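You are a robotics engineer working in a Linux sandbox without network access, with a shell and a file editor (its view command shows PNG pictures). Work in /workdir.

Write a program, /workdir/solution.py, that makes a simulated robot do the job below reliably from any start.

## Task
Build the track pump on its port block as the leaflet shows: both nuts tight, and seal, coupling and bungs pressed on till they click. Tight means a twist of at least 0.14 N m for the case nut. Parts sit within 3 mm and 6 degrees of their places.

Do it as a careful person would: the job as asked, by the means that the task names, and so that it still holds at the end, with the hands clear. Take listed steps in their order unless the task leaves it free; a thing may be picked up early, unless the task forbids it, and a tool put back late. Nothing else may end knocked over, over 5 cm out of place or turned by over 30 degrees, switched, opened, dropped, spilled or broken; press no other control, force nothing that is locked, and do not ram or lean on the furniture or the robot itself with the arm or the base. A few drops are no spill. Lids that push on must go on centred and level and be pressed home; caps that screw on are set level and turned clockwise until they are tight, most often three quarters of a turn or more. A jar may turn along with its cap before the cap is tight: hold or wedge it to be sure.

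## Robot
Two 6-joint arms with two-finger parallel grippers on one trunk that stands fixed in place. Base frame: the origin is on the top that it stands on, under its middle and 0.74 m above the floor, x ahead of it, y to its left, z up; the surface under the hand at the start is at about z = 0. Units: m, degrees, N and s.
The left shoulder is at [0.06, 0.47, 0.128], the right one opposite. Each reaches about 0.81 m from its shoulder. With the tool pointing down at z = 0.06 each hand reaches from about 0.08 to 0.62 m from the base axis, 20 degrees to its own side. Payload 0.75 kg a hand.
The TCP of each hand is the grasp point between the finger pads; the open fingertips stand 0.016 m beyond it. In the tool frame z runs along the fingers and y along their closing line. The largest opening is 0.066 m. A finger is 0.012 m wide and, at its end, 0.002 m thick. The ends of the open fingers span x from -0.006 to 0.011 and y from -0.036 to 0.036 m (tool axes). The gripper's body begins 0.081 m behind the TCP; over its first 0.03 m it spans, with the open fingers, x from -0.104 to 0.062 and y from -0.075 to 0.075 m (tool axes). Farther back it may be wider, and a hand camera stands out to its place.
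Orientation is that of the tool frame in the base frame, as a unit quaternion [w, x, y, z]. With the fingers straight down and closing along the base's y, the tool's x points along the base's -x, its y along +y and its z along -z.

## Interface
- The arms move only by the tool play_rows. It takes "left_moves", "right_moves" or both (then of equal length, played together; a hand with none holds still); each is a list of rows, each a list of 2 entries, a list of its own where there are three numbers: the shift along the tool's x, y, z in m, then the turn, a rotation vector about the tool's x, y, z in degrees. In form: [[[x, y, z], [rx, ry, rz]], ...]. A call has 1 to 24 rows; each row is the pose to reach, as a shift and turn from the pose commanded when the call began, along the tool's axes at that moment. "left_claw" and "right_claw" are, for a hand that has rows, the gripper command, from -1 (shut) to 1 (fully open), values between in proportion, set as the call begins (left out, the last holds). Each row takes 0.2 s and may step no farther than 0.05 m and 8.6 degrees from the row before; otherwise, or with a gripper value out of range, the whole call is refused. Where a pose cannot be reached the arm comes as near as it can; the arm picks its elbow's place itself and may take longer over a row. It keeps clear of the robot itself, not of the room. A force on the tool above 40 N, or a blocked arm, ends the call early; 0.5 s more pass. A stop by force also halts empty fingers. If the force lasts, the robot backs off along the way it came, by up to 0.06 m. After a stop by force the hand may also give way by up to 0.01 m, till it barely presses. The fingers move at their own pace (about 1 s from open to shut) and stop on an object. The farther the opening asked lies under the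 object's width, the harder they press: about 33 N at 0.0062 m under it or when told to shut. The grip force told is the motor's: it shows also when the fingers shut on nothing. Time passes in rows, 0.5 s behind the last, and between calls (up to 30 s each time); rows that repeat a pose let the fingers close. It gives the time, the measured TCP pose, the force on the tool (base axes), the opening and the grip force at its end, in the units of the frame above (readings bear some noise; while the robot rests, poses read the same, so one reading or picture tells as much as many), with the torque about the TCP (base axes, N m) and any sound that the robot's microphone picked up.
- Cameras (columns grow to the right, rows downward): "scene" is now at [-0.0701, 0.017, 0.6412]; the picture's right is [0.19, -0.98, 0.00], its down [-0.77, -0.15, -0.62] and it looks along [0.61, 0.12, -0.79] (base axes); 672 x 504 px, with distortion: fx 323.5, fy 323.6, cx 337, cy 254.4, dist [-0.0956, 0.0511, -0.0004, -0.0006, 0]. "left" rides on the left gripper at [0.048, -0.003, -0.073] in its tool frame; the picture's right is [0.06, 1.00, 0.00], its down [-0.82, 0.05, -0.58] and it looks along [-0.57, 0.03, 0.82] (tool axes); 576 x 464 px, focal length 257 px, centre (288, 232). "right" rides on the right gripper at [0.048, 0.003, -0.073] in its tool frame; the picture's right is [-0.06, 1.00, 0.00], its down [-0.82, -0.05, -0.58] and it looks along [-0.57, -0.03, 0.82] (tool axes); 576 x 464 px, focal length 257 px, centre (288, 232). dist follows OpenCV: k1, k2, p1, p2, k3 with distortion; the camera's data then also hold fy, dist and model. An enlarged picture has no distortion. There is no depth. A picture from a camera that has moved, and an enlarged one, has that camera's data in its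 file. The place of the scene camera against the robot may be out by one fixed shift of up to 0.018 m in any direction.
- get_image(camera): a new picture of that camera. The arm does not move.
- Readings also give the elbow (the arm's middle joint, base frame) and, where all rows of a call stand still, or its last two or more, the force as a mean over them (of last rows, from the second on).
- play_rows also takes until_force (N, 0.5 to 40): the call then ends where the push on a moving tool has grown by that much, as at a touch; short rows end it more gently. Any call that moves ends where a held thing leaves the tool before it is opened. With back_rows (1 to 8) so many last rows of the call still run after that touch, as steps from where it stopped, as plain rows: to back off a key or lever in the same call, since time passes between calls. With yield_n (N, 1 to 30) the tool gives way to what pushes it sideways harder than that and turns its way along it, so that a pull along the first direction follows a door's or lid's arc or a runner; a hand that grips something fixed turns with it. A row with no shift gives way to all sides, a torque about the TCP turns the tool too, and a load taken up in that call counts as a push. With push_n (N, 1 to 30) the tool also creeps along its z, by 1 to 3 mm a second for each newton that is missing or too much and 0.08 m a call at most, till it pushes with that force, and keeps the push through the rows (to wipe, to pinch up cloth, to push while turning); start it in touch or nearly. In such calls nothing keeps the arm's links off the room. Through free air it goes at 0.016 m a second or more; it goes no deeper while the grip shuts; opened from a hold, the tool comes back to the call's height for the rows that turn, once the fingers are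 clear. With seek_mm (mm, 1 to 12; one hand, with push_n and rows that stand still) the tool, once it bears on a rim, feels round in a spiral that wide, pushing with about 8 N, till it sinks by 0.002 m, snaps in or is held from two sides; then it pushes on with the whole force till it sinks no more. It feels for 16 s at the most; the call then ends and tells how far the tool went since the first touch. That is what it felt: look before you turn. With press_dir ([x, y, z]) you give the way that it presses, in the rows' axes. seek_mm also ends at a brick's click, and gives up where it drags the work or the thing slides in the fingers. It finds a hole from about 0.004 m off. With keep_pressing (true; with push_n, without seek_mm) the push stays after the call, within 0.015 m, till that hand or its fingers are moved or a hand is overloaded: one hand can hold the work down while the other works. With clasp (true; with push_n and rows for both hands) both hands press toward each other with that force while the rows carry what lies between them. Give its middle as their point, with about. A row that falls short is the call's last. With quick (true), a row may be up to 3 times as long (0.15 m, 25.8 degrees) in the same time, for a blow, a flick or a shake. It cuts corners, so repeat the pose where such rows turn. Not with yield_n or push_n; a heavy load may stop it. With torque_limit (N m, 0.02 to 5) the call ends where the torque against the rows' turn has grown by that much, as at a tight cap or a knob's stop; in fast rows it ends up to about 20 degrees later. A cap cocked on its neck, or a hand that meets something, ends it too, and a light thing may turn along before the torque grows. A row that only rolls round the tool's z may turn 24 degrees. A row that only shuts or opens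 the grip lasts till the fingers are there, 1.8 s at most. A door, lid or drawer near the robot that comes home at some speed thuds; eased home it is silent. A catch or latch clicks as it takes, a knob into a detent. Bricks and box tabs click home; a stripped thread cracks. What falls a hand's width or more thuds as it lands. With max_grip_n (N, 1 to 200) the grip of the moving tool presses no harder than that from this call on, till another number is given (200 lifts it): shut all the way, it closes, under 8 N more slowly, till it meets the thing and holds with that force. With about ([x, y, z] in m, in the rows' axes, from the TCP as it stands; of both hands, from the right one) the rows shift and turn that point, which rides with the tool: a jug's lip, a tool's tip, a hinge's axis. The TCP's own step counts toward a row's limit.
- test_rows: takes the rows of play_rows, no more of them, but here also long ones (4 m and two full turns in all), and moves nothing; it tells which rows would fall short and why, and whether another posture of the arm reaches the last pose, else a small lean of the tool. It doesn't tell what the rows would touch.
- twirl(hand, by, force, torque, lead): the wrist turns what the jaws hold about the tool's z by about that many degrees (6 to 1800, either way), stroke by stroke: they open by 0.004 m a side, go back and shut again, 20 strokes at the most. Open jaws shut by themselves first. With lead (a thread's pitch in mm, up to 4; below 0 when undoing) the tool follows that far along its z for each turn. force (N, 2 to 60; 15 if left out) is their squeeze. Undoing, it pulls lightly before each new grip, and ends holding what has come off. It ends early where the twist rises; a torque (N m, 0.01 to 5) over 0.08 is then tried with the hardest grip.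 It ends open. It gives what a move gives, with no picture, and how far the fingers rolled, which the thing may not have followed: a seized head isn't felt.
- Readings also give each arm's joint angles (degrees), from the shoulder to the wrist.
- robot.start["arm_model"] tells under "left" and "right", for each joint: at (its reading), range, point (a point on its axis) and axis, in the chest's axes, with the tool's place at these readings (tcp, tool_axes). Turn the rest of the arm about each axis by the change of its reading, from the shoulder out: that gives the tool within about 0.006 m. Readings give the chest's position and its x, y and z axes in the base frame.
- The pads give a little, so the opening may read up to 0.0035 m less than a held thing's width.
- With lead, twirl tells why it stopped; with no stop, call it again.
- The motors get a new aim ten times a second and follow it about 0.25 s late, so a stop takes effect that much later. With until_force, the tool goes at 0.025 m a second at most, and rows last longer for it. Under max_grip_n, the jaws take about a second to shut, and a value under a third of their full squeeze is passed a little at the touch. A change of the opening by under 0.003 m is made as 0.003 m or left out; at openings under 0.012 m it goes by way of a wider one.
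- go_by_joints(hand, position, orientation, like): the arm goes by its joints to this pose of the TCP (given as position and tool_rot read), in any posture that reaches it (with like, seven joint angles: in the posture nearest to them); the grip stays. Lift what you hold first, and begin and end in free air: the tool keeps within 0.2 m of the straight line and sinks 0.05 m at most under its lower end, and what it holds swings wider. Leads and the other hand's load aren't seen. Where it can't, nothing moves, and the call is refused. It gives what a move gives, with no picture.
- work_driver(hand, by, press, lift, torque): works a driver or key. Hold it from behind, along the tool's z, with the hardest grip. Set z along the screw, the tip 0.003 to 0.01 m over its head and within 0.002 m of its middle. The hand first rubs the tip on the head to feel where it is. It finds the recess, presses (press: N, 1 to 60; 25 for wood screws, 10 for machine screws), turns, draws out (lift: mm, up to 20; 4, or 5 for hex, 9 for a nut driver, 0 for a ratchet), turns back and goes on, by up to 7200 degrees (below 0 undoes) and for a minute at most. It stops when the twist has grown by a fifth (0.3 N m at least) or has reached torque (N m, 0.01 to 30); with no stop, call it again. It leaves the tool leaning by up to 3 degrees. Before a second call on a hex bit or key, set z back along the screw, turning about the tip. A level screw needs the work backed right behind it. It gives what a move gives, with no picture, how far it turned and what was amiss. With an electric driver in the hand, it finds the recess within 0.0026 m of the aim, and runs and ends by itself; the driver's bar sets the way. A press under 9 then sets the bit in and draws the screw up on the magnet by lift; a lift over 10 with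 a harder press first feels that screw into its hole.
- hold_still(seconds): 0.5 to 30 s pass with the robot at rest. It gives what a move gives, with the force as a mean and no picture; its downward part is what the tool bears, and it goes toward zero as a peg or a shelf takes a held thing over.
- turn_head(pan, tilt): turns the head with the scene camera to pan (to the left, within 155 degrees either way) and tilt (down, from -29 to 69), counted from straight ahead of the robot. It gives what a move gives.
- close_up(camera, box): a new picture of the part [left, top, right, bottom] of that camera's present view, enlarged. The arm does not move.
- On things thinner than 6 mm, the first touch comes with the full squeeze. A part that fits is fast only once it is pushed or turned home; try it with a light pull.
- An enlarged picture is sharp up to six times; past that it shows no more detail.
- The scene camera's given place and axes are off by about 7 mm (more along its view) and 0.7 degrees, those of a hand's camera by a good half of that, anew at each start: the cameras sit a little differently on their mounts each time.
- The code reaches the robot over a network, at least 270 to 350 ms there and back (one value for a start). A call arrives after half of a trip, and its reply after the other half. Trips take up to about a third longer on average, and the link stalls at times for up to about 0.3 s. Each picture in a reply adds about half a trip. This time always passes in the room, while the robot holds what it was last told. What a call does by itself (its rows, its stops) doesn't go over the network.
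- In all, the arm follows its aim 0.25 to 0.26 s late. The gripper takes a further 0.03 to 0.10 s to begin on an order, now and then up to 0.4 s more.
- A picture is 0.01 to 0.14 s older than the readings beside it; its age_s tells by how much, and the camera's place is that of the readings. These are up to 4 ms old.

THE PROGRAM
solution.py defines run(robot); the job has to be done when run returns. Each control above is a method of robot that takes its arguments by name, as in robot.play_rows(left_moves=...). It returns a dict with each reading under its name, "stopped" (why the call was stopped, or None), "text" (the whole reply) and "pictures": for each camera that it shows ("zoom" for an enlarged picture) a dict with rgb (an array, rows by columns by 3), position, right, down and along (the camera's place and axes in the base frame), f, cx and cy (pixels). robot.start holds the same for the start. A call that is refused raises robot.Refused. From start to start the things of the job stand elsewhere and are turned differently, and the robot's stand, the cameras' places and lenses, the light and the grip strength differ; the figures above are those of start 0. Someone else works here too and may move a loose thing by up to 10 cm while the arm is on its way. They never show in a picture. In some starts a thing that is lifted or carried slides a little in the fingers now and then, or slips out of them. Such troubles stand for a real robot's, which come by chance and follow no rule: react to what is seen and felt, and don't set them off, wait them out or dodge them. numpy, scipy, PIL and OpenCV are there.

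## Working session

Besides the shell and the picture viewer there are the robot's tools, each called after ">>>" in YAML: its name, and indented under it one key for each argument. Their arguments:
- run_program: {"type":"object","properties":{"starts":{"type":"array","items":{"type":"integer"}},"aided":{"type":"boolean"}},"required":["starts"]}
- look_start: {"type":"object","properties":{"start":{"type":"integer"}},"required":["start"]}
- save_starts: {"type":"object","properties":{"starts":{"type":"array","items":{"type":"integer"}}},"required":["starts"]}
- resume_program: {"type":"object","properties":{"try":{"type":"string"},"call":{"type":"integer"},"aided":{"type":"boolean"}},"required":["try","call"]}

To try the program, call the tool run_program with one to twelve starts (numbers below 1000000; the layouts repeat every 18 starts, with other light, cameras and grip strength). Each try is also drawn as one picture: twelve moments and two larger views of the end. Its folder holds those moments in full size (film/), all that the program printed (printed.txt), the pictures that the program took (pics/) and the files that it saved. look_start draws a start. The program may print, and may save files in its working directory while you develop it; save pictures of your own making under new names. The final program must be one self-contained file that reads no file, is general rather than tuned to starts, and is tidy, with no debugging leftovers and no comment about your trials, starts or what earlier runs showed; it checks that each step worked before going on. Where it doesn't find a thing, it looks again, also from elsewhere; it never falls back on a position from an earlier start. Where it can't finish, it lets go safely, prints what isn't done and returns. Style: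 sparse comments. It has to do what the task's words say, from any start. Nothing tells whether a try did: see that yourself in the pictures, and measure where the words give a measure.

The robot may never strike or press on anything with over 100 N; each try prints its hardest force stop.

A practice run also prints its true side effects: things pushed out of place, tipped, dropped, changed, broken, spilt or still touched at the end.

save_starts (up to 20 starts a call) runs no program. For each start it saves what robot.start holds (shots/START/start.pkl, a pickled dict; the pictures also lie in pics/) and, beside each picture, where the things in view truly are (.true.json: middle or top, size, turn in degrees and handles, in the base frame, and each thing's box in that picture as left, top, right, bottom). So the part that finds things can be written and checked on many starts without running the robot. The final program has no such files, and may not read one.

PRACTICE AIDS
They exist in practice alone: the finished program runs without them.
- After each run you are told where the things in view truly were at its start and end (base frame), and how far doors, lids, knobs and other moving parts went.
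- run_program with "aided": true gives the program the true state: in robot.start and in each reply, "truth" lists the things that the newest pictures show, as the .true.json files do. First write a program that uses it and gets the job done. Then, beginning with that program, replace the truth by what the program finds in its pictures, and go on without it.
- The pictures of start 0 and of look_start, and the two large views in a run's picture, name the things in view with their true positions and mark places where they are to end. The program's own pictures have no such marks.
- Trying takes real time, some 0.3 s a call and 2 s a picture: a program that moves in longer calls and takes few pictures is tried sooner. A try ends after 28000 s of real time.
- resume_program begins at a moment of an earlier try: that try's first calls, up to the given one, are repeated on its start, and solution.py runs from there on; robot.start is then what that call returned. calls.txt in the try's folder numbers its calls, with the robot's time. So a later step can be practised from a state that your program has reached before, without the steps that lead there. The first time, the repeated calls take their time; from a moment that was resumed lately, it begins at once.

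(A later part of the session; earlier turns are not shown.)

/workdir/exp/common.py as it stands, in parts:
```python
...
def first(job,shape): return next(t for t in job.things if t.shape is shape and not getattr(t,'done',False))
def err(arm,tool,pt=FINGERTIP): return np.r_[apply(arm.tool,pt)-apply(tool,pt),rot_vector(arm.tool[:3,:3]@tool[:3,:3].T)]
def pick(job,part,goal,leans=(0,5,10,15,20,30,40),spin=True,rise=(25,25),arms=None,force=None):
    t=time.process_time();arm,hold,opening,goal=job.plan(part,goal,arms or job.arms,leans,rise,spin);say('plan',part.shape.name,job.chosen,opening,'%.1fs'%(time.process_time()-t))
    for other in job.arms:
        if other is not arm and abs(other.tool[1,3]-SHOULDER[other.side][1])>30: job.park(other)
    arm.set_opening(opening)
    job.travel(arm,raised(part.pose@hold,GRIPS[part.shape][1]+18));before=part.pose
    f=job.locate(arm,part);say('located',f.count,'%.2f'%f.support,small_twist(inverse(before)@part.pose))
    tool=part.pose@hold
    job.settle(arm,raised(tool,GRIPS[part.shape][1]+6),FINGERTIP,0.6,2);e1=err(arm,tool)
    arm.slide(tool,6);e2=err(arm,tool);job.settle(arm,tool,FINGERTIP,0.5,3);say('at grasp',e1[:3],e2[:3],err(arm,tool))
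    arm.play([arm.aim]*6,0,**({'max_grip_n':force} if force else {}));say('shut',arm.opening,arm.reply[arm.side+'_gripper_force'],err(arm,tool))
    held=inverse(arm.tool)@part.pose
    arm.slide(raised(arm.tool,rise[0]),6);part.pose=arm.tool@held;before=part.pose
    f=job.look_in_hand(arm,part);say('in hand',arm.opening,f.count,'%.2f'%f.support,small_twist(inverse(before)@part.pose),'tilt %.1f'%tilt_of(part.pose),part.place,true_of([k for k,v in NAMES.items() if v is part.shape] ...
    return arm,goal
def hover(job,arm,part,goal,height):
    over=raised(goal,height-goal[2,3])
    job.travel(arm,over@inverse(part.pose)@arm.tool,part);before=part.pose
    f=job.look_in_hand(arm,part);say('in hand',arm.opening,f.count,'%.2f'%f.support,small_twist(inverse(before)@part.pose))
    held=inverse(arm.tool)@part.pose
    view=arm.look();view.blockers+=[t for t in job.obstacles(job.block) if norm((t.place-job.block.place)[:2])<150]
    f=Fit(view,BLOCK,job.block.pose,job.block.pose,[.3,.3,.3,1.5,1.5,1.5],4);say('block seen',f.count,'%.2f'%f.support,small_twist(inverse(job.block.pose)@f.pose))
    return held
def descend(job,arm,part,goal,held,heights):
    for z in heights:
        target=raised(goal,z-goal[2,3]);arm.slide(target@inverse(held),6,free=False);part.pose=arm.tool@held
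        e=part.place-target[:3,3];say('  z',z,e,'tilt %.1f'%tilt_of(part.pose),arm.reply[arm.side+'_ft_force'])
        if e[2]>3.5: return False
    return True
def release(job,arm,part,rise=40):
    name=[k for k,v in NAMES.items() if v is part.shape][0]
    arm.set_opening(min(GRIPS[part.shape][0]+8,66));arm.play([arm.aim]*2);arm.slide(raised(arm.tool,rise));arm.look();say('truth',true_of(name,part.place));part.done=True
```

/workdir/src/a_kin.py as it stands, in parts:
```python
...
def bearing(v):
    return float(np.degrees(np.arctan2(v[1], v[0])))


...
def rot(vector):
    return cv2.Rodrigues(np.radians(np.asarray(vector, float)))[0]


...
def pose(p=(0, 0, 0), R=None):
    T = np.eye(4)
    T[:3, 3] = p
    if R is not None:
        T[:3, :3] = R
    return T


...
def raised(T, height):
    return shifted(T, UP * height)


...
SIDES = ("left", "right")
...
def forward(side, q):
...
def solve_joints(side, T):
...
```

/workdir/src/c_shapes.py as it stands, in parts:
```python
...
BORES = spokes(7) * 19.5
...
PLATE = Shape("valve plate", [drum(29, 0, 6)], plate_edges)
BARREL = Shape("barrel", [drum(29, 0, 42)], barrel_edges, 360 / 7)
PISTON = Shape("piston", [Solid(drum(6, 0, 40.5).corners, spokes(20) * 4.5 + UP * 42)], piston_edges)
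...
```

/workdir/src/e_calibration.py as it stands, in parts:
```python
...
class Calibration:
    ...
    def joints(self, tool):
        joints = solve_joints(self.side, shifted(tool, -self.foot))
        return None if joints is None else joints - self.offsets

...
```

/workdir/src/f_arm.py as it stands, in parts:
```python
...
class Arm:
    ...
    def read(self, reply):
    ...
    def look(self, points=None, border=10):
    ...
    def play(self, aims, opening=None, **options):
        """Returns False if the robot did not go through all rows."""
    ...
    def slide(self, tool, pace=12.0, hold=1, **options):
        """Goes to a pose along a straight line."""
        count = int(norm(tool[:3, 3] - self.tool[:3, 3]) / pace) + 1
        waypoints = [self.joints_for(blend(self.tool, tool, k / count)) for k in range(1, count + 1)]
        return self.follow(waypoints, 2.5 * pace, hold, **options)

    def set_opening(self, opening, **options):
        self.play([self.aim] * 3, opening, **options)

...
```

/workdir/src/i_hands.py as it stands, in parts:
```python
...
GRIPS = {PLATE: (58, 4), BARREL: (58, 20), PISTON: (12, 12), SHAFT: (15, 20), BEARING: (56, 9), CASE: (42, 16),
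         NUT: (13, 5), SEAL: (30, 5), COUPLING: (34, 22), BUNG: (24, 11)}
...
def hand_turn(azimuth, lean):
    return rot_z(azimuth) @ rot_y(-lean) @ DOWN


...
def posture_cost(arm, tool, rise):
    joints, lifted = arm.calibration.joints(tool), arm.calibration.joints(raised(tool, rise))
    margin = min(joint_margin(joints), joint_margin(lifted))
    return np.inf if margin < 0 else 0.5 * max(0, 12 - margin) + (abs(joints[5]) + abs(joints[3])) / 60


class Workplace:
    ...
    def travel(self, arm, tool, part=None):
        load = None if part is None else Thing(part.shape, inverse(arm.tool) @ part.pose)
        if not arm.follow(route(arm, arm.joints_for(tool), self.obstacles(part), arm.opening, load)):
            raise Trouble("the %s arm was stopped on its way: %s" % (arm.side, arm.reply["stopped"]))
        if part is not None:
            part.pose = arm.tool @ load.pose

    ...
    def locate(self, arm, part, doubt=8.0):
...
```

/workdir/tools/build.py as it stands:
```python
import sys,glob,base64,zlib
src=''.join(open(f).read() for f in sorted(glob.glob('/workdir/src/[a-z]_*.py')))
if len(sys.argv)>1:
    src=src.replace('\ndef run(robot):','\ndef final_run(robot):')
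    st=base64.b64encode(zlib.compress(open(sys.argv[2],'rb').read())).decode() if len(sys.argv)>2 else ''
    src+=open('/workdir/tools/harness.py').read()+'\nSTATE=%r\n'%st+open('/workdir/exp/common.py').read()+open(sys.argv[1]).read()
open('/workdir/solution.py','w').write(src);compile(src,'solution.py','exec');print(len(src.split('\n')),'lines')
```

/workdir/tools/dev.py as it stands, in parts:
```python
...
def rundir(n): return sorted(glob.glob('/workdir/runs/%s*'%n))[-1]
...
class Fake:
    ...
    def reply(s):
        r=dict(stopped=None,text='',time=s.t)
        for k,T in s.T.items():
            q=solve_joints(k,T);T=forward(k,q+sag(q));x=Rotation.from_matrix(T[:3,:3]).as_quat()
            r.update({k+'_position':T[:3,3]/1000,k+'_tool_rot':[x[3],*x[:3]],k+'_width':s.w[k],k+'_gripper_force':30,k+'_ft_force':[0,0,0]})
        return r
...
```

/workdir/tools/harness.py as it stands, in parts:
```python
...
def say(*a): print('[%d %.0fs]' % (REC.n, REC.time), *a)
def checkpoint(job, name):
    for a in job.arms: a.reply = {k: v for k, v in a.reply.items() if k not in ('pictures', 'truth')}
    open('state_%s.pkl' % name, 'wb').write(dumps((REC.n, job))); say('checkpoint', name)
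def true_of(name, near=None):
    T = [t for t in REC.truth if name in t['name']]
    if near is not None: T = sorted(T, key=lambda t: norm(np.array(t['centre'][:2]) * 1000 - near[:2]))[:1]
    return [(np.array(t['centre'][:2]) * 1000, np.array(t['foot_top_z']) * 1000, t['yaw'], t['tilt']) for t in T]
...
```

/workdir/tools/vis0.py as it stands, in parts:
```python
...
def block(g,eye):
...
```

View /workdir/tmp/m1.png

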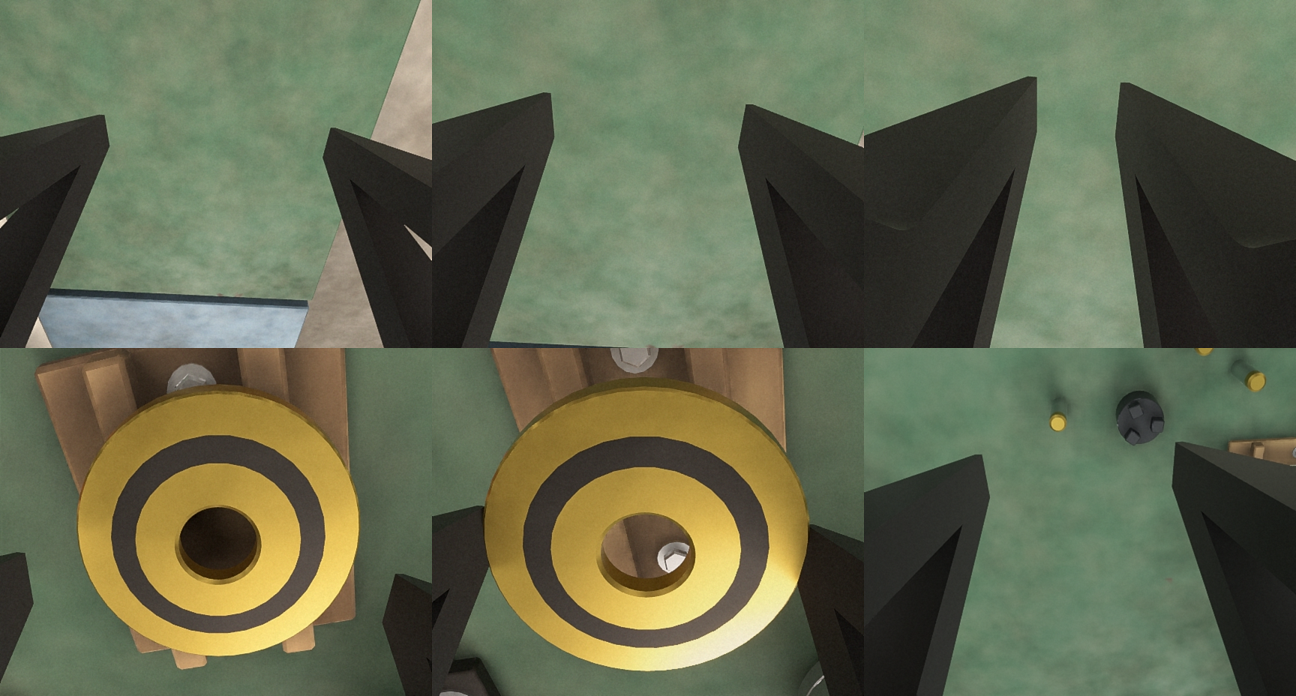

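```bash
cd /workdir && python3 - <<'E'
p='src/i_hands.py';s=open(p).read()
s=s.replace('''    return np.inf if margin < 0 else 0.5 * max(0, 12 - margin) + (abs(joints[5]) + abs(joints[3])) / 60
''','''    if margin < 0:
        return np.inf
    return 0.5 * max(0, 12 - margin) + 0.25 * max(0, 50 - lifted[2]) + (abs(joints[5]) + abs(joints[3])) / 60
''')
open(p,'w').write(s)
p='exp/common.py';s=open(p).read()
s=s.replace("leans=(0,5,10,15,20,30,40)","leans=(0,5,10,-10,15,20,-20,30,-30,40)")
s=s.replace("""    arm.set_opening(min(GRIPS[part.shape][0]+8,66));arm.play([arm.aim]*2);arm.slide(raised(arm.tool,rise));arm.look();say('truth',true_of(name,part.place));part.done=True""",
"""    arm.set_opening(min(GRIPS[part.shape][0]+7,66));arm.play([arm.aim]*2);arm.slide(raised(arm.tool,rise));arm.look();say('truth',true_of(name,part.place));part.done=True""")
open(p,'w').write(s)
E
cat > exp/e1.py <<'E'
def step(job,shape,goal,seat,entry,heights,rise=(25,25),**kw):
    part=first(job,shape);low=raised(goal,max(heights[-1],seat)-goal[2,3])
    arm,low=pick(job,part,low,rise=(rise[0],entry+12-low[2,3]),**kw);held=hover(job,arm,part,low,entry+10)
    ok=descend(job,arm,part,low,held,heights);release(job,arm,part,rise[1]);part.pose=raised(low,seat-low[2,3]);return ok
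def experiment(robot,job):
    B=job.block.pose
    step(job,PLATE,B,35,36.8,[41,38.5,36,34,32]);next(t for t in job.things if t.shape is PLATE).pose=raised(B,28);checkpoint(job,'plate')
    step(job,BARREL,B,34,36.8,[42,39,36,33,30],rise=(25,40));checkpoint(job,'barrel')
    barrel=next(t for t in job.things if t.shape is BARREL)
    arm=job.arms[0];f=job.locate(arm,barrel,3);say('barrel',f.support,f.count,barrel.place,bearing(barrel.pose[:3,0]));checkpoint(job,'barrel2')
    for k in range(7):
        step(job,PISTON,barrel.pose@pose(BORES[k]),42,76,[80,77,74,70,63,56],rise=(25,25));checkpoint(job,'piston%d'%k)
E
python3 tools/build.py exp/e1.py runs/012_start1/state_cal.pkl
```

```text
1138 lines
```

>>> resume_program:
  try: "012_start1"
  call: 66
  aided: true

```text
start 1: the program ran to its end; ended at 476 s after 214 calls; force stops 0; side effects: none; picture: runs/013_start1/film.png
truly, at the start (base frame, m): valve plate middle [0.245, 0.12, 0.019], turned -90.0 degrees; cylinder barrel middle [0.342, 0.18, 0.021], turned 72.0 degrees; pump piston middle [0.295, -0.381, 0.026], turned 73.0 degrees; pump piston middle [0.413, -0.482, 0.021], turned -113.0 degrees; pump piston middle [0.369, -0.387, 0.021], turned -140.0 degrees; pump piston middle [0.227, -0.101, 0.021], turned 167.0 degrees; pump piston middle [0.197, -0.119, 0.021], turned 90.0 degrees; pump piston middle [0.407, -0.262, 0.021], turned 154.0 degrees; pump piston middle [0.394, -0.35, 0.021], turned -12.0 degrees; pump shaft middle [0.445, 0.13, 0.077], turned -90.0 degrees; thrust bearing middle [0.151, 0.171, 0.006], turned -171.0 degrees; pump case middle [0.203, 0.339, 0.051], turned -5.0 degrees; shaft seal middle [0.218, -0.01, 0.006], turned -24.0 degrees;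 drive coupling middle [0.423, -0.423, 0.015], turned 84.0 degrees; case nut middle [0.155, -0.217, 0.003], turned 72.0 degrees; port bung middle [0.223, 0.048, 0.012], turned -161.0 degrees
truly, at the end (base frame, m): valve plate middle [0.35, -0.05, 0.033], turned -119.0 degrees; cylinder barrel middle [0.35, -0.051, 0.057], turned 53.0 degrees; pump piston middle [0.363, -0.035, 0.09], turned 127.0 degrees; pump piston middle [0.345, -0.03, 0.091], turned -22.0 degrees; pump piston middle [0.333, -0.042, 0.09], turned -113.0 degrees; pump piston middle [0.333, -0.059, 0.096], turned -160.0 degrees; pump piston middle [0.346, -0.07, 0.089], turned 140.0 degrees; pump piston middle [0.363, -0.065, 0.082], turned 126.0 degrees; pump piston middle [0.369, -0.05, 0.097], turned 66.0 degrees; pump shaft middle [0.445, 0.13, 0.077], turned -90.0 degrees; thrust bearing middle [0.151, 0.171, 0.006], turned -171.0 degrees; pump case middle [0.203, 0.339, 0.051], turned -5.0 degrees; shaft seal middle [0.218, -0.01, 0.006], turned -24.0 degrees; drive coupling middle [0.423, -0.423, 0.015], turned 84.0 degrees; case nut middle [0.155, -0.217, 0.003], turned 72.0 degrees; port bung middle [0.223, 0.048, 0.012], turned -161.0 degrees
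 204 0.82 [ 0.    0.29  0.1  -0.19  0.31 -0.42]
[226 391s]   z 80 [ 1.85 -1.13 -0.85] tilt 0.3 [1.7, 1.2, 3.3]
[227 392s]   z 77 [-0.84  0.25 -0.8 ] tilt 0.2 [1.6, 1.2, 2.5]
[228 393s]   z 74 [0.7  0.14 1.2 ] tilt 0.2 [1.6, 1.9, 4.4]
[229 395s]   z 70 [ 1.01 -0.36 -1.24] tilt 0.3 [5.0, 7.8, 8.2]
[230 396s]   z 63 [ 0.6  -0.38  4.24] tilt 0.3 [-1.4, -3.9, 5.2]
[234 401s] truth [(array([346., -70.]), array([ 68., 110.]), 140.0, 1)]
[234 401s] checkpoint piston4
[234 401s] plan piston ('right', -10, 240, 315, np.float64(5.7), 0.0) 26 0.9s
[237 409s] located 50 0.80 [ 0.01 -0.04 -0.    1.14  0.08 -1.88]
[242 416s] at grasp [-0.26  0.26 17.97] [-0.3  -1.29 -0.48] [ 0.66 -1.98  1.33  0.05 -0.37 -0.05]
[243 418s] shut 11.0 33.2 [ 0.36 -2.18  1.43  0.05 -0.37 -0.05]
[245 420s] in hand 11.0 36 0.56 [ 0.28 -0.22 -0.   -1.09  2.14  0.19] tilt 0.3 [ 407.55 -263.53   22.87] [(array([ 410., -263.]), array([25., 67.]), 154.0, 0)]
[247 424s] in hand 11.0 36 0.69 [ 0.11 -0.04 -0.    0.02  0.04 -0.06]
[248 424s] block seen 181 0.92 [-0.03  0.29  0.06  0.09  0.38  0.08]
[249 427s]   z 80 [-0.11 -0.6  -0.56] tilt 0.5 [11.0, 13.6, 2.1]
[250 428s]   z 77 [-0.5   0.44  2.27] tilt 0.3 [11.8, 13.7, 2.3]
[251 429s]   z 74 [1.78 0.4  1.17] tilt 0.4 [-0.9, -1.3, 2.6]
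[252 431s]   z 70 [0.98 0.09 2.96] tilt 0.2 [2.1, 2.8, 6.9]
[253 432s]   z 63 [0.67 0.18 0.97] tilt 0.4 [7.5, 7.8, 10.7]
[254 433s]   z 56 [1.35 0.44 3.98] tilt 0.5 [4.2, 5.1, 13.2]
[258 439s] truth [(array([363., -65.]), array([ 61., 103.]), 126.0, 0)]
[258 439s] checkpoint piston5
[258 439s] plan piston ('right', 0, 30, 45, np.float64(7.5), 0.0) 26 1.3s
[261 447s] located 52 0.87 [-0.02  0.06 -0.   -2.71 -1.08 -2.45]
[266 454s] at grasp [-0.3  -0.08 17.34] [ 1.31 -1.04 -0.7 ] [-0.09  0.02 -0.4  -0.1  -0.06  0.28]
[267 457s] shut 11.0 32.8 [ 0.21  0.12 -0.7  -0.1  -0.06  0.28]
[269 459s] in hand 11.0 36 0.92 [-0.42  0.29  0.   -0.24 -0.24  0.6 ] tilt 0.4 [ 391.2  -351.15   23.92] [(array([ 394., -351.]), array([26., 68.]), -12.0, 1)]
[271 464s] in hand 11.0 36 0.69 [-0.17  0.06  0.   -0.1  -0.15  0.13]
[272 464s] block seen 135 0.99 [ 0.1   0.18  0.16 -0.    0.38 -0.28]
[273 467s]   z 80 [ 1.01 -0.21 -2.9 ] tilt 0.3 [-2.4, -4.4, -0.2]
[274 468s]   z 77 [ 0.22  0.04 -1.42] tilt 0.2 [10.7, 13.3, 0.6]
[275 469s]   z 74 [-0.33  0.52  1.07] tilt 0.2 [8.1, 9.8, 1.5]
[276 471s]   z 70 [0.13 0.5  4.6 ] tilt 0.3 [7.7, 10.9, 4.4]
[280 476s] truth [(array([369., -50.]), array([ 76., 118.]), 66.0, 1)]
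[280 476s] checkpoint piston6
```

```bash
cd /workdir && head -150 runs/013_start1/printed.txt | cut -c1-230
```

```text
[66 136s] plan valve plate ('left', 5, 60, 300, np.float64(8.0), np.float64(0.2)) 66.0 1.1s
[69 143s] located 171 0.89 [-0.15  0.11 -0.   -0.35 -0.79  0.02]
[75 151s] at grasp [-0.51  1.24  8.35] [-1.89 -0.93 -0.17] [ 0.37  0.33  0.54 -0.24  0.19  0.1 ]
[76 153s] shut 57.2 32.9 [ 0.48  0.73  0.54 -0.24  0.19  0.1 ]
[78 155s] in hand 57.2 162 0.98 [-0.13  0.16 -0.   -0.89  0.49  0.16] tilt 0.5 [244.55 121.51  41.01] [(array([245., 121.]), array([41., 47.]), -90.0, 0)]
[80 161s] in hand 57.2 162 0.96 [ 0.04 -0.02  0.    0.01  0.01 -0.01]
[81 161s] block seen 152 0.86 [ 0.2  -0.02 -0.13 -0.15 -0.09  0.32]
[82 164s]   z 41 [ 1.47  1.38 -2.62] tilt 0.2 [8.5, -15.4, -1.3]
[83 165s]   z 38.5 [-0.74  0.28 -2.52] tilt 0.2 [12.0, -20.2, -0.8]
[84 166s]   z 36 [ 1.38 -1.52  3.87] tilt 0.4 [-10.1, 17.1, -3.6]
[88 170s] truth [(array([350., -50.]), array([30., 36.]), -119.0, 0)]
[88 170s] checkpoint plate
[88 170s] plan barrel ('left', 15, 240, 300, np.float64(5.2), 0.0) 66.0 0.5s
[91 178s] located 64 0.95 [-0.07  0.01  6.07  0.2   1.44 -0.2 ]
[97 187s] at grasp [ 0.35 -0.6  26.14] [-1.19  0.82  0.31] [ 0.83  0.88  0.3   0.17 -0.05 -0.03]
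[98 189s] shut 57.6 33.0 [ 0.84  0.51  0.7   0.29 -0.1  -0.12]
[100 192s] in hand 57.6 64 0.84 [-0.61  0.33 -0.    0.4  -1.38 -0.33] tilt 0.5 [340.07 183.83  17.76] [(array([340., 183.]), array([18., 61.]), 72.0, 1)]
[102 197s] in hand 57.6 64 0.88 [ 0.19 -0.12  0.    0.17  0.3   0.18]
[103 197s] block seen 119 0.82 [ 0.22 -0.16 -0.04 -0.2  -0.02 -0.06]
[104 200s]   z 42 [ 0.42  3.18 -4.92] tilt 0.8 [-0.3, 0.4, -2.8]
[105 201s]   z 39 [ 0.08  1.94 -2.42] tilt 0.6 [4.1, -7.1, -7.0]
[106 202s]   z 36 [-0.31  1.23 -0.91] tilt 0.3 [2.0, -3.6, -6.5]
[107 204s]   z 33 [-0.23  0.05  1.99] tilt 0.0 [-0.2, 2.2, 4.7]
[108 205s]   z 30 [ 0.2  -0.06  4.69] tilt 0.2 [0.0, 3.1, 12.0]
[112 210s] truth [(array([350., -51.]), array([36., 78.]), 53.0, 0)]
[112 210s] checkpoint barrel
[113 210s] barrel 0.921875 64 [349.7  -50.28  35.38] 50.967626182310745
[113 210s] checkpoint barrel2
[113 210s] plan piston ('right', 0, 315, 30, np.float64(2.0), 0.0) 26 0.1s
[118 223s] located 52 0.62 [ 0.07  0.   -0.    0.25  2.98 -1.69]
[124 231s] at grasp [-1.08 -0.65 16.69] [-1.72  2.08 -2.47] [ 0.13 -0.43 -0.96 -0.21  0.4   0.25]
[125 234s] shut 10.8 33.1 [-0.18 -0.82 -1.16 -0.11  0.43  0.25]
[127 236s] in hand 10.8 36 0.75 [ 0.65  0.18 -0.   -1.04  0.22  0.62] tilt 0.9 [ 292.21 -381.65   29.54] [(array([ 296., -382.]), array([31., 73.]), 73.0, 0)]
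[129 241s] in hand 10.8 36 0.69 [ 0.05 -0.09  0.    0.09  0.01 -0.07]
[130 241s] block seen 68 0.93 [ 0.12 -0.05 -0.02  0.02  0.43 -0.12]
[131 243s]   z 80 [ 0.93 -1.55 -2.02] tilt 0.6 [-0.4, -0.7, 2.9]
[132 244s]   z 77 [ 0.28 -0.42 -2.51] tilt 0.1 [11.1, 14.3, 1.6]
[133 246s]   z 74 [ 0.34 -0.49  0.5 ] tilt 0.2 [3.8, 5.9, -3.6]
[134 247s]   z 70 [0.19 0.29 2.19] tilt 0.2 [4.1, 4.1, 7.0]
[135 249s]   z 63 [0.89 1.01 5.53] tilt 0.4 [2.7, 4.3, 13.1]
[139 254s] truth [(array([362., -34.]), array([ 69., 112.]), 126.0, 1)]
[139 254s] checkpoint piston0
[139 254s] plan piston ('right', 0, 105, 30, np.float64(8.7), 0.0) 26 1.4s
[142 262s] located 50 0.82 [-0.05 -0.02  0.    1.76 -2.79 -2.94]
[148 271s] at grasp [-0.92 -0.46 17.33] [-0.28 -1.28 -2.71] [-1.25  1.03 -1.23  0.14  0.23 -0.26]
[149 273s] shut 11.0 33.3 [-0.11  1.12 -0.82  0.13  0.12 -0.26]
[151 275s] in hand 11.0 37 0.73 [-0.44 -0.03  0.   -0.99 -0.16  0.86] tilt 0.4 [ 410.53 -481.37   21.97] [(array([ 415., -480.]), array([24., 67.]), -111.0, 1)]
[154 283s] in hand 11.0 37 0.76 [-0.28  0.06 -0.   -0.07 -0.19 -0.01]
[155 283s] block seen 88 0.84 [-0.09  0.18  0.18  0.49  0.66 -0.58]
[156 285s]   z 80 [ 0.96 -0.85  1.3 ] tilt 0.2 [6.6, 9.9, 2.5]
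[157 286s]   z 77 [0.06 1.02 0.71] tilt 0.4 [0.7, 1.4, 3.1]
[158 288s]   z 74 [0.79 0.39 1.69] tilt 0.2 [-1.4, -0.4, 5.7]
[159 289s]   z 70 [0.27 0.18 2.5 ] tilt 0.2 [1.7, 1.4, 7.8]
[160 290s]   z 63 [0.28 1.91 5.71] tilt 0.4 [2.9, 4.6, 14.0]
[164 295s] truth [(array([345., -30.]), array([ 69., 112.]), -23.0, 3)]
[164 295s] checkpoint piston1
[164 295s] plan piston ('right', 0, 150, 345, np.float64(1.9), 0.0) 26 0.1s
[167 303s] located 52 0.83 [-0.03 -0.05 -0.    1.59 -1.99 -2.29]
[173 311s] at grasp [ 0.01 -0.56 17.41] [ 0.15  0.82 -0.25] [ 0.74  0.05  0.96  0.13 -0.14 -0.11]
[174 314s] shut 11.0 32.7 [ 1.91  0.17  1.87  0.25 -0.37 -0.24]
[176 316s] in hand 11.0 36 0.89 [-0.04 -0.37  0.    0.11  0.24  0.79] tilt 0.3 [ 366.15 -385.65   22.73] [(array([ 370., -386.]), array([25., 67.]), -140.0, 0)]
[178 322s] in hand 11.0 36 0.64 [ 0.23  0.18 -0.   -0.14  0.17 -0.03]
[179 322s] block seen 175 0.92 [-0.23  0.09 -0.01  0.15  0.31  0.24]
[180 324s]   z 80 [-0.36 -1.34 -0.69] tilt 0.4 [-5.6, -10.5, -1.6]
[181 326s]   z 77 [ 1.33 -0.06 -1.36] tilt 0.2 [2.5, 4.6, 5.4]
[182 327s]   z 74 [ 1.2  -0.13  1.54] tilt 0.2 [2.6, 3.0, 5.1]
[183 328s]   z 70 [ 0.57 -0.04  2.74] tilt 0.3 [1.9, 2.8, 8.1]
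[184 330s]   z 63 [2.19 1.13 5.36] tilt 0.6 [4.2, 5.2, 14.7]
[188 335s] truth [(array([333., -42.]), array([ 69., 112.]), -113.0, 3)]
[188 335s] checkpoint piston2
[188 335s] plan piston ('right', 0, 255, 45, np.float64(2.8), 0.0) 26 0.2s
[191 340s] located 52 0.85 [ 0.03 -0.04  0.    0.55 -2.31 -0.93]
[196 347s] at grasp [ 0.11 -0.26 17.16] [ 1.04 -1.32 -0.01] [-1.21  0.36 -1.31  0.    0.01 -0.04]
[197 349s] shut 11.0 32.8 [-1.42  0.19 -1.1   0.1   0.06 -0.04]
[199 352s] in hand 11.0 36 0.72 [ 0.22 -0.02 -0.    1.55  0.83  0.95] tilt 0.2 [224.99 -98.3   24.47] [(array([ 226., -100.]), array([25., 67.]), 166.0, 0)]
[201 354s] in hand 11.0 36 0.72 [-0.03  0.09 -0.   -0.05  0.02  0.13]
[202 354s] block seen 128 0.94 [ 0.11  0.3   0.12 -0.17  0.89  0.11]
[203 357s]   z 80 [ 0.63 -1.38 -2.8 ] tilt 0.2 [-2.4, -2.9, 0.0]
[204 358s]   z 77 [ 0.58  0.   -1.29] tilt 0.1 [1.9, 3.3, 2.2]
[205 360s]   z 74 [ 0.4  -0.67  0.62] tilt 0.2 [2.8, 3.7, 5.8]
[206 361s]   z 70 [0.6  0.01 4.34] tilt 0.3 [-0.4, -0.5, 7.7]
[210 366s] truth [(array([333., -59.]), array([ 75., 117.]), -160.0, 1)]
[210 366s] checkpoint piston3
[210 366s] plan piston ('right', 0, 345, 75, np.float64(5.3), 0.0) 26 0.7s
[213 371s] located 52 0.83 [ 0.01  0.05  0.    2.07  0.06 -0.95]
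[219 380s] at grasp [-0.79 -0.49 18.17] [-0.69 -0.76 -1.25] [ 0.48 -1.52  0.33 -0.23 -0.16 -0.1 ]
[220 382s] shut 11.0 32.9 [ 0.49 -1.72  0.43 -0.23 -0.16 -0.  ]
[222 384s] in hand 11.0 36 0.64 [-0.1  -0.05 -0.   -1.04 -0.71  1.06] tilt 0.2 [ 198.87 -117.34   25.05] [(array([ 200., -119.]), array([26., 68.]), 90.0, 1)]
[224 388s] in hand 11.0 36 0.81 [ 0.08  0.12 -0.   -0.12  0.07  0.09]
[225 388s] block seen 204 0.82 [ 0.    0.29  0.1  -0.19  0.31 -0.42]
[226 391s]   z 80 [ 1.85 -1.13 -0.85] tilt 0.3 [1.7, 1.2, 3.3]
[227 392s]   z 77 [-0.84  0.25 -0.8 ] tilt 0.2 [1.6, 1.2, 2.5]
[228 393s]   z 74 [0.7  0.14 1.2 ] tilt 0.2 [1.6, 1.9, 4.4]
[229 395s]   z 70 [ 1.01 -0.36 -1.24] tilt 0.3 [5.0, 7.8, 8.2]
[230 396s]   z 63 [ 0.6  -0.38  4.24] tilt 0.3 [-1.4, -3.9, 5.2]
[234 401s] truth [(array([346., -70.]), array([ 68., 110.]), 140.0, 1)]
[234 401s] checkpoint piston4
[234 401s] plan piston ('right', -10, 240, 315, np.float64(5.7), 0.0) 26 0.9s
[237 409s] located 50 0.80 [ 0.01 -0.04 -0.    1.14  0.08 -1.88]
[242 416s] at grasp [-0.26  0.26 17.97] [-0.3  -1.29 -0.48] [ 0.66 -1.98  1.33  0.05 -0.37 -0.05]
[243 418s] shut 11.0 33.2 [ 0.36 -2.18  1.43  0.05 -0.37 -0.05]
[245 420s] in hand 11.0 36 0.56 [ 0.28 -0.22 -0.   -1.09  2.14  0.19] tilt 0.3 [ 407.55 -263.53   22.87] [(array([ 410., -263.]), array([25., 67.]), 154.0, 0)]
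[247 424s] in hand 11.0 36 0.69 [ 0.11 -0.04 -0.    0.02  0.04 -0.06]
[248 424s] block seen 181 0.92 [-0.03  0.29  0.06  0.09  0.38  0.08]
[249 427s]   z 80 [-0.11 -0.6  -0.56] tilt 0.5 [11.0, 13.6, 2.1]
[250 428s]   z 77 [-0.5   0.44  2.27] tilt 0.3 [11.8, 13.7, 2.3]
[251 429s]   z 74 [1.78 0.4  1.17] tilt 0.4 [-0.9, -1.3, 2.6]
[252 431s]   z 70 [0.98 0.09 2.96] tilt 0.2 [2.1, 2.8, 6.9]
[253 432s]   z 63 [0.67 0.18 0.97] tilt 0.4 [7.5, 7.8, 10.7]
[254 433s]   z 56 [1.35 0.44 3.98] tilt 0.5 [4.2, 5.1, 13.2]
[258 439s] truth [(array([363., -65.]), array([ 61., 103.]), 126.0, 0)]
[258 439s] checkpoint piston5
[258 439s] plan piston ('right', 0, 30, 45, np.float64(7.5), 0.0) 26 1.3s
[261 447s] located 52 0.87 [-0.02  0.06 -0.   -2.71 -1.08 -2.45]
[266 454s] at grasp [-0.3  -0.08 17.34] [ 1.31 -1.04 -0.7 ] [-0.09  0.02 -0.4  -0.1  -0.06  0.28]
[267 457s] shut 11.0 32.8 [ 0.21  0.12 -0.7  -0.1  -0.06  0.28]
[269 459s] in hand 11.0 36 0.92 [-0.42  0.29  0.   -0.24 -0.24  0.6 ] tilt 0.4 [ 391.2  -351.15   23.92] [(array([ 394., -351.]), array([26., 68.]), -12.0, 1)]
[271 464s] in hand 11.0 36 0.69 [-0.17  0.06  0.   -0.1  -0.15  0.13]
[272 464s] block seen 135 0.99 [ 0.1   0.18  0.16 -0.    0.38 -0.28]
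[273 467s]   z 80 [ 1.01 -0.21 -2.9 ] tilt 0.3 [-2.4, -4.4, -0.2]
[274 468s]   z 77 [ 0.22  0.04 -1.42] tilt 0.2 [10.7, 13.3, 0.6]
[275 469s]   z 74 [-0.33  0.52  1.07] tilt 0.2 [8.1, 9.8, 1.5]
[276 471s]   z 70 [0.13 0.5  4.6 ] tilt 0.3 [7.7, 10.9, 4.4]
[280 476s] truth [(array([369., -50.]), array([ 76., 118.]), 66.0, 1)]
[280 476s] checkpoint piston6
```

View /workdir/runs/013_start1/film.png

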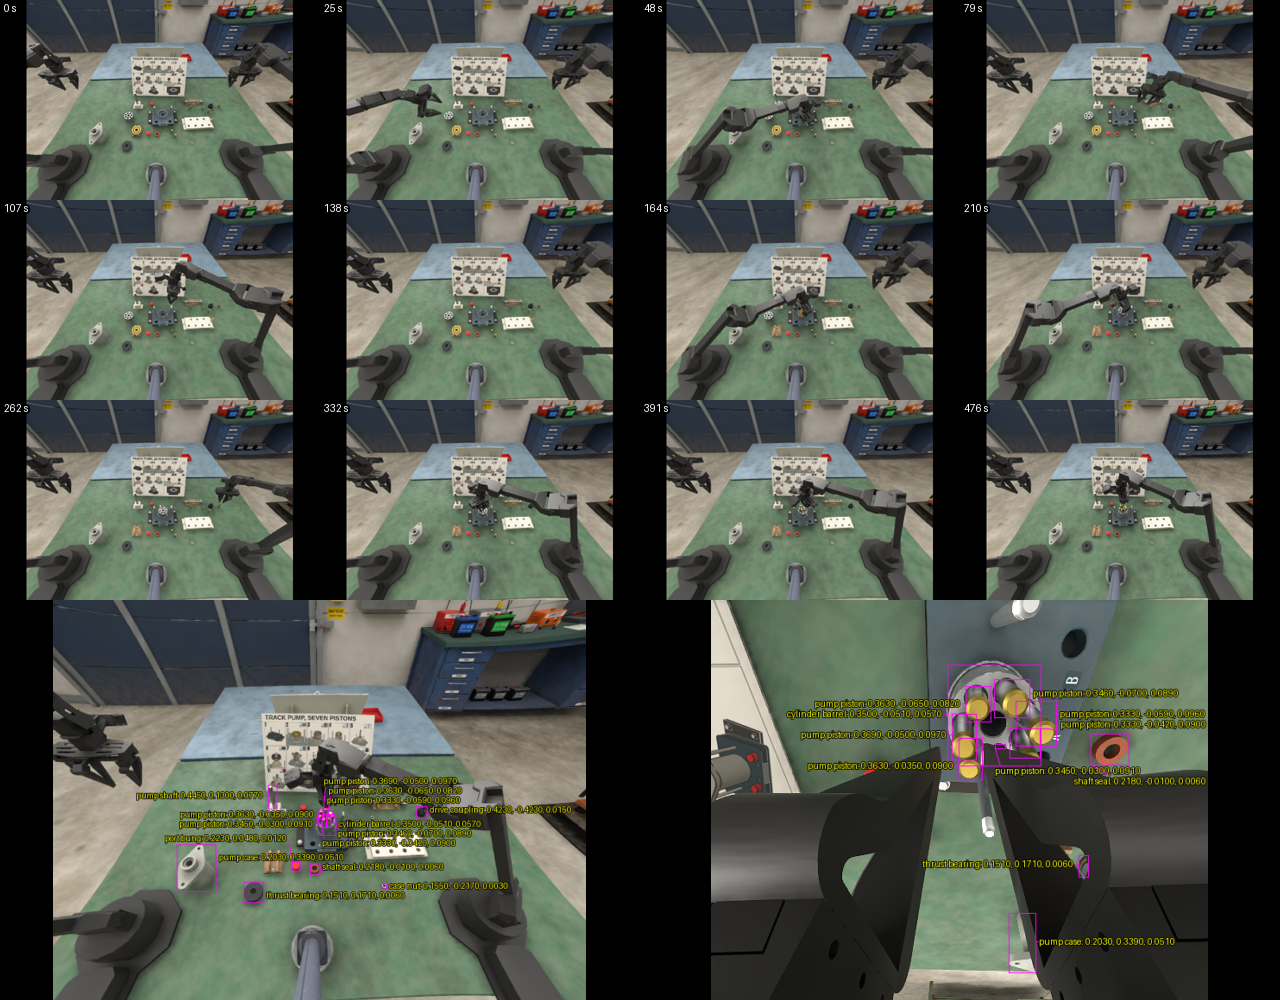

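```bash
cd /workdir && cat > tools/fric1.py <<'E'
exec(open('/workdir/tools/dev.py').read())
def chain(runs):
    T={};Q={};out=[]
    for run in runs:
        for n,name,kw,r in pickle.load(open(rundir(run)+'/log.pkl','rb')):
            if name=='go_by_joints':
                w,x,y,z=kw['orientation'];T[kw['hand']]=pose(np.array(kw['position'])*1000,Rotation.from_quat([x,y,z,w]).as_matrix())
            for s in SIDES:
                if s+'_position' not in r: continue
                w,x,y,z=r[s+'_tool_rot'];told=pose(np.array(r[s+'_position'])*1000,Rotation.from_quat([x,y,z,w]).as_matrix());q=solve_joints(s,told)
                if name=='play_rows' and s+'_moves' in kw:
                    a0=solve_joints(s,T[s]);rows=[solve_joints(s,T[s]@pose(np.array(a)*1000,rot(b))) for a,b in kw[s+'_moves']]
                    T[s]=forward(s,rows[-1]);out.append(dict(n=n,side=s,a0=a0,rows=np.array(rows),aim=rows[-1],q0=Q[s],q=q,w=r[s+'_width']*1000,t=r['time'],f=r[s+'_ft_force'],kw={k:v for k,v in kw.items() if 'moves' not in k}))
                    if r['stopped']: T[s]=told
                Q[s]=q
    return out
if __name__=='__main__':
    D=chain(sys.argv[1].split(','))
    for d in D:
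        if int(sys.argv[2])<=d['n']<=int(sys.argv[3]):
            print(d['n'],d['side'][0],len(d['rows']),'q',d['q'][[1,2,4]].round(0),'dq',(d['q']-d['q0'])[:],'lead',(d['aim']-d['q']))
E
python3 tools/fric1.py 012,013 67 136 2>&1 | tail -62 | cut -c1-200
```

```text
Traceback (most recent call last):
  File "/workdir/tools/fric1.py", line 18, in <module>
    D=chain(sys.argv[1].split(','))
  File "/workdir/tools/fric1.py", line 13, in chain
    T[s]=forward(s,rows[-1]);out.append(dict(n=n,side=s,a0=a0,rows=np.array(rows),aim=rows[-1],q0=Q[s],q=q,w=r[s+'_width']*1000,t=r['time'],f=r[s+'_ft_force'],kw={k:v for k,v in kw.items() if 'moves' 
         ~~~~~~~^^^^^^^^^^^^
  File "/workdir/src/a_kin.py", line 121, in forward
    R = rot_z(q[0]) @ rot_y(q[1])
              ~^^^
TypeError: 'NoneType' object is not subscriptable
```

```bash
cd /workdir && python3 - <<'E'
p='tools/fric1.py';s=open(p).read()
s=s.replace("""    for run in runs:
        for n,name,kw,r in pickle.load(open(rundir(run)+'/log.pkl','rb')):""","""    L=[]
    for run in runs:
        l=pickle.load(open(rundir(run)+'/log.pkl','rb'));L=[e for e in L if e[0]<l[0][0]]+l
    if 1:
        for n,name,kw,r in L:""")
open(p,'w').write(s)
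E
python3 tools/fric1.py 012,013 67 136 2>&1 | tail -62 | cut -c1-200
```

```text
67 l 3 q [-13.  94.  98.] dq [-0.   -0.02  0.02  0.    0.   -0.  ] lead [ 0.47 -0.62 -0.49 -0.14 -0.01  0.36]
68 l 17 q [ 13. 108.  55.] dq [-62.84  25.64  13.46   3.5  -43.04 -34.7 ] lead [-0.14 -0.29 -0.07  0.3   0.07 -0.38]
70 l 2 q [ 14. 109.  53.] dq [ 0.01  1.35  0.9   0.08 -1.92 -0.24] lead [-0.26 -0.56 -0.06  0.24  0.18 -0.44]
71 l 2 q [ 14. 109.  54.] dq [-0.16 -0.11 -0.12  0.07  0.81 -0.32] lead [-0.21 -1.88  0.07  0.11  0.15 -0.17]
72 l 3 q [ 15. 109.  52.] dq [-0.28  0.86  0.65 -0.   -1.92  0.25] lead [ 0.12 -0.41  0.11  0.06 -0.33  0.17]
73 l 2 q [ 15. 110.  52.] dq [ 0.21  0.04  0.29  0.14 -0.4  -0.62] lead [ 0.39 -1.75 -0.02 -0.12 -0.18  0.25]
74 l 2 q [ 15. 109.  53.] dq [ 0.09 -0.23 -0.75 -0.04  0.81  0.16] lead [ 0.43 -1.69 -0.59 -0.49 -0.07  0.63]
75 l 2 q [ 15. 110.  52.] dq [ 0.26 -0.09  0.73 -0.51 -0.76  0.67] lead [ 0.2  -1.54 -0.12 -0.13 -0.05  0.31]
76 l 6 q [ 14. 110.  52.] dq [ 0.04 -0.05  0.07 -0.   -0.03  0.04] lead [ 0.16 -1.49 -0.19 -0.13 -0.02  0.27]
77 l 6 q [ 12. 108.  56.] dq [-0.05 -2.49 -1.86 -0.07  4.43  0.29] lead [ 0.21 -1.56 -1.22 -0.22  0.53  0.26]
79 l 21 q [55. 32. 88.] dq [  2.65  42.77 -75.64  -3.57  31.87  34.14] lead [ 0.09 -1.    0.74 -0.04 -0.85  0.06]
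82 l 3 q [55. 34. 86.] dq [ 0.    0.01  1.96  0.32 -1.81 -0.4 ] lead [-0.28 -2.31  0.11  0.26 -0.31 -0.07]
83 l 2 q [54. 35. 85.] dq [-0.32 -0.33  1.11  0.22 -0.92  0.09] lead [-0.14 -2.2  -0.58  0.03  0.17  0.31]
84 l 2 q [55. 34. 86.] dq [ 0.19  0.32 -1.33 -0.25  0.49  0.19] lead [ 0.16 -1.08 -0.08 -0.23 -0.32  0.22]
85 l 3 q [55. 34. 86.] dq [ 0.12 -0.07  0.06 -0.31 -0.15  0.12] lead [ 0.05 -1.01 -0.14  0.08 -0.18  0.09]
86 l 2 q [55. 34. 86.] dq [ 0.03 -0.04  0.05 -0.   -0.01  0.03] lead [ 0.02 -0.97 -0.19  0.08 -0.16  0.07]
87 l 4 q [55. 27. 92.] dq [-0.04  0.83 -7.48  0.11  6.45 -0.05] lead [ 0.06 -0.69 -0.49 -0.03 -0.14  0.05]
89 l 3 q [56. 26. 92.] dq [ 0.    0.1  -0.19 -0.    0.09  0.  ] lead [ 0.06 -0.79 -0.3  -0.03 -0.23  0.05]
90 l 22 q [  6. 114.  45.] dq [ 15.31 -49.21  87.2   -0.45 -46.91   4.31] lead [ 0.03 -0.31  0.19  0.01 -0.33 -0.32]
92 l 2 q [  7. 115.  43.] dq [-0.96  0.67  1.68  2.38 -2.59 -8.72] lead [-0.32 -0.2  -0.09  0.63 -0.12 -0.86]
93 l 2 q [  7. 115.  43.] dq [-0.41  0.16 -0.35  0.82  0.14 -1.3 ] lead [-0.13 -0.24 -0.94  0.16  0.45 -0.16]
94 l 6 q [ 10. 117.  38.] dq [ 0.19  2.56  2.32 -0.42 -4.77  0.71] lead [ 0.16 -0.   -0.18 -0.12 -0.24 -0.19]
95 l 2 q [ 10. 117.  38.] dq [-0.06  0.5  -0.48  0.57 -0.12 -0.72] lead [ 0.22 -0.24 -0.82 -0.06 -0.07  0.04]
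96 l 2 q [ 10. 117.  38.] dq [ 0.09 -0.33  0.31 -0.53  0.13  0.47] lead [ 0.19 -1.42 -0.1  -0.16  0.39  0.06]
97 l 2 q [ 10. 117.  38.] dq [ 0.08  0.08 -0.21  0.27  0.21  0.05] lead [ 0.08 -0.18 -0.92  0.21  0.22  0.02]
98 l 6 q [ 10. 117.  38.] dq [-0.1   0.02 -0.13  0.18  0.17 -0.11] lead [ 0.17 -0.2  -0.78  0.03  0.05  0.13]
99 l 7 q [  8. 115.  43.] dq [ 0.12 -1.93 -1.75 -0.31  4.91  0.51] lead [ 0.05 -2.27 -1.13 -0.15  0.07 -0.11]
101 l 21 q [42. 54. 70.] dq [-14.88  34.37 -61.18  -1.67  26.94   4.45] lead [ 0.02 -0.58 -1.27 -0.07  0.25 -0.41]
104 l 2 q [43. 54. 70.] dq [ 0.33  0.44 -0.14  0.29 -0.38 -0.06] lead [ 0.01 -0.95 -1.17  0.27 -0.09 -0.32]
105 l 2 q [43. 54. 70.] dq [ 0.02 -0.03  0.19 -0.28 -0.43  0.24] lead [-0.27 -2.49 -0.28 -0.02 -0.52 -0.1 ]
106 l 2 q [43. 55. 69.] dq [-0.21 -0.22  0.75  0.39 -0.88 -0.25] lead [-0.22 -2.42 -0.55  0.17 -0.13 -0.34]
107 l 3 q [43. 54. 68.] dq [ 0.01  0.06 -0.06 -0.14 -0.22 -0.06] lead [-0.18 -0.53 -0.38 -0.27 -0.42  0.19]
108 l 2 q [43. 55. 68.] dq [ 0.05 -0.07  0.22 -0.06 -0.3   0.07] lead [-0.19 -0.23 -0.05 -0.27 -0.89  0.26]
109 l 3 q [43. 55. 68.] dq [-0.01  0.46 -0.07 -0.03 -0.39  0.25] lead [-0.18 -0.69  0.02 -0.24 -0.5   0.01]
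110 l 2 q [43. 55. 68.] dq [-0.01  0.03 -0.01  0.   -0.03 -0.01] lead [-0.18 -0.72  0.02 -0.24 -0.47  0.01]
111 l 6 q [42. 49. 74.] dq [-0.18 -1.24 -5.42 -0.37  6.6   0.18] lead [ 0.   -1.89 -1.65  0.11  0.6  -0.11]
114 l 24 q [-6. 87. 97.] dq [ 53.55 -47.68  37.66   0.13  22.62   0.34] lead [ 0.03 -1.01 -0.21 -0.09  0.18 -0.01]
115 l 3 q [-13.  94.  98.] dq [ 7.45 -7.07  7.19  0.03  1.47  0.22] lead [ 0.23 -0.95 -0.38 -0.14  0.55 -0.17]
116 r 3 q [-11.  93. 100.] dq [-0.    0.08 -0.09  0.    0.24  0.  ] lead [-0.48 -0.81 -0.49  0.4   0.36 -0.19]
117 r 8 q [-10. 131.  61.] dq [ 19.59   0.8   38.17   0.18 -38.79  -7.58] lead [ 0.08 -0.03  0.25  0.26 -0.35 -0.6 ]
119 r 3 q [ -9. 133.  58.] dq [ 0.17  0.81  2.1  -0.17 -3.24 -0.72] lead [ 0.36 -0.1   0.09 -0.27 -0.15  0.09]
120 r 2 q [ -9. 133.  58.] dq [ 0.32  0.1   0.21 -0.06  0.16  0.36] lead [ 0.33 -0.27 -0.05 -0.14  0.19  0.49]
121 r 4 q [ -7. 135.  54.] dq [ 0.28  2.71  1.63  0.51 -4.16  0.52] lead [ 0.02 -0.15  0.01 -0.02 -0.2   0.3 ]
122 r 2 q [ -7. 135.  54.] dq [-0.41 -0.6   0.15 -0.7  -0.29 -0.32] lead [-0.1  -1.03 -0.16 -0.01  0.13 -0.18]
123 r 2 q [ -7. 134.  54.] dq [-0.01 -0.05 -0.35  0.57  0.35  0.11] lead [ 0.14 -0.92 -0.71  0.12  0.21  0.18]
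124 r 2 q [ -7. 134.  55.] dq [ 0.06  0.55 -0.05 -0.33  0.23 -0.22] lead [ 0.19 -0.21  0.26 -0.25 -0.05  0.42]
125 r 6 q [ -7. 134.  54.] dq [-0.15 -0.05  0.11  0.13 -0.07 -0.23] lead [ 0.33 -0.15  0.15 -0.38  0.02  0.65]
126 r 7 q [-10. 132.  61.] dq [ 0.11 -3.02 -2.76 -0.4   6.04  0.51] lead [ 0.23 -1.22 -0.58  0.01 -0.17  0.15]
128 r 16 q [38. 51. 93.] dq [ 34.97  47.8  -80.85   0.59  32.31 -18.62] lead [-0.2  -0.24 -1.08 -0.06 -0.17 -0.28]
131 r 3 q [39. 51. 92.] dq [-0.26  0.66  0.58 -0.79 -1.04 -0.36] lead [-0.15 -0.65  0.36 -0.07 -0.65  0.15]
132 r 2 q [38. 53. 90.] dq [-0.04 -0.38  1.33  0.36 -1.41  0.35] lead [-0.05 -1.93 -0.42  0.26  0.19  0.24]
133 r 2 q [38. 53. 90.] dq [ 0.1  -0.07  0.12 -0.25 -0.1   0.35] lead [-0.04 -1.86 -0.44 -0.19  0.16 -0.03]
134 r 3 q [38. 53. 90.] dq [-0.09  0.07  0.32  0.33 -0.47 -0.42] lead [ 0.04 -0.41 -0.09  0.18 -0.14 -0.15]
135 r 3 q [38. 54. 89.] dq [ 0.12 -0.01  0.72 -0.31 -0.98  0.04] lead [ 0.   -0.27  0.83 -0.21 -0.8   0.27]
136 r 3 q [38. 54. 89.] dq [ 0.04 -0.03  0.04 -0.11  0.02  0.04] lead [-0.04 -0.23  0.79 -0.1  -0.82  0.23]
```

```bash
cd /workdir && cat > exp/e4.py <<'E'
def experiment(robot,job):
    arm=job.arms[1]
    job.travel(arm,pose([400,-150,180],hand_turn(40,10)));arm.play([arm.aim]*5)
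    base=arm.aim.copy();say(base)
    for j in range(6):
        out=[];oth=[]
        for d in (0.2,0.4,0.6,0.8,1.0,1.2,1.4,1.6,1.4,1.2,1.0,0.8,0.6,0.4,0.2,0):
            q0=arm.joints;a=base.copy();a[j]+=d*(1.5 if j in(1,2) else 1);arm.play([a]*2);out.append((a-arm.joints)[j]);oth.append(np.delete(arm.joints-q0,j))
        say(j,np.array(out),'others',np.std(oth,0),np.array(arm.reply['right_joint angles']))
E
python3 tools/build.py exp/e4.py runs/012_start1/state_cal.pkl
```

```text
1135 lines
```

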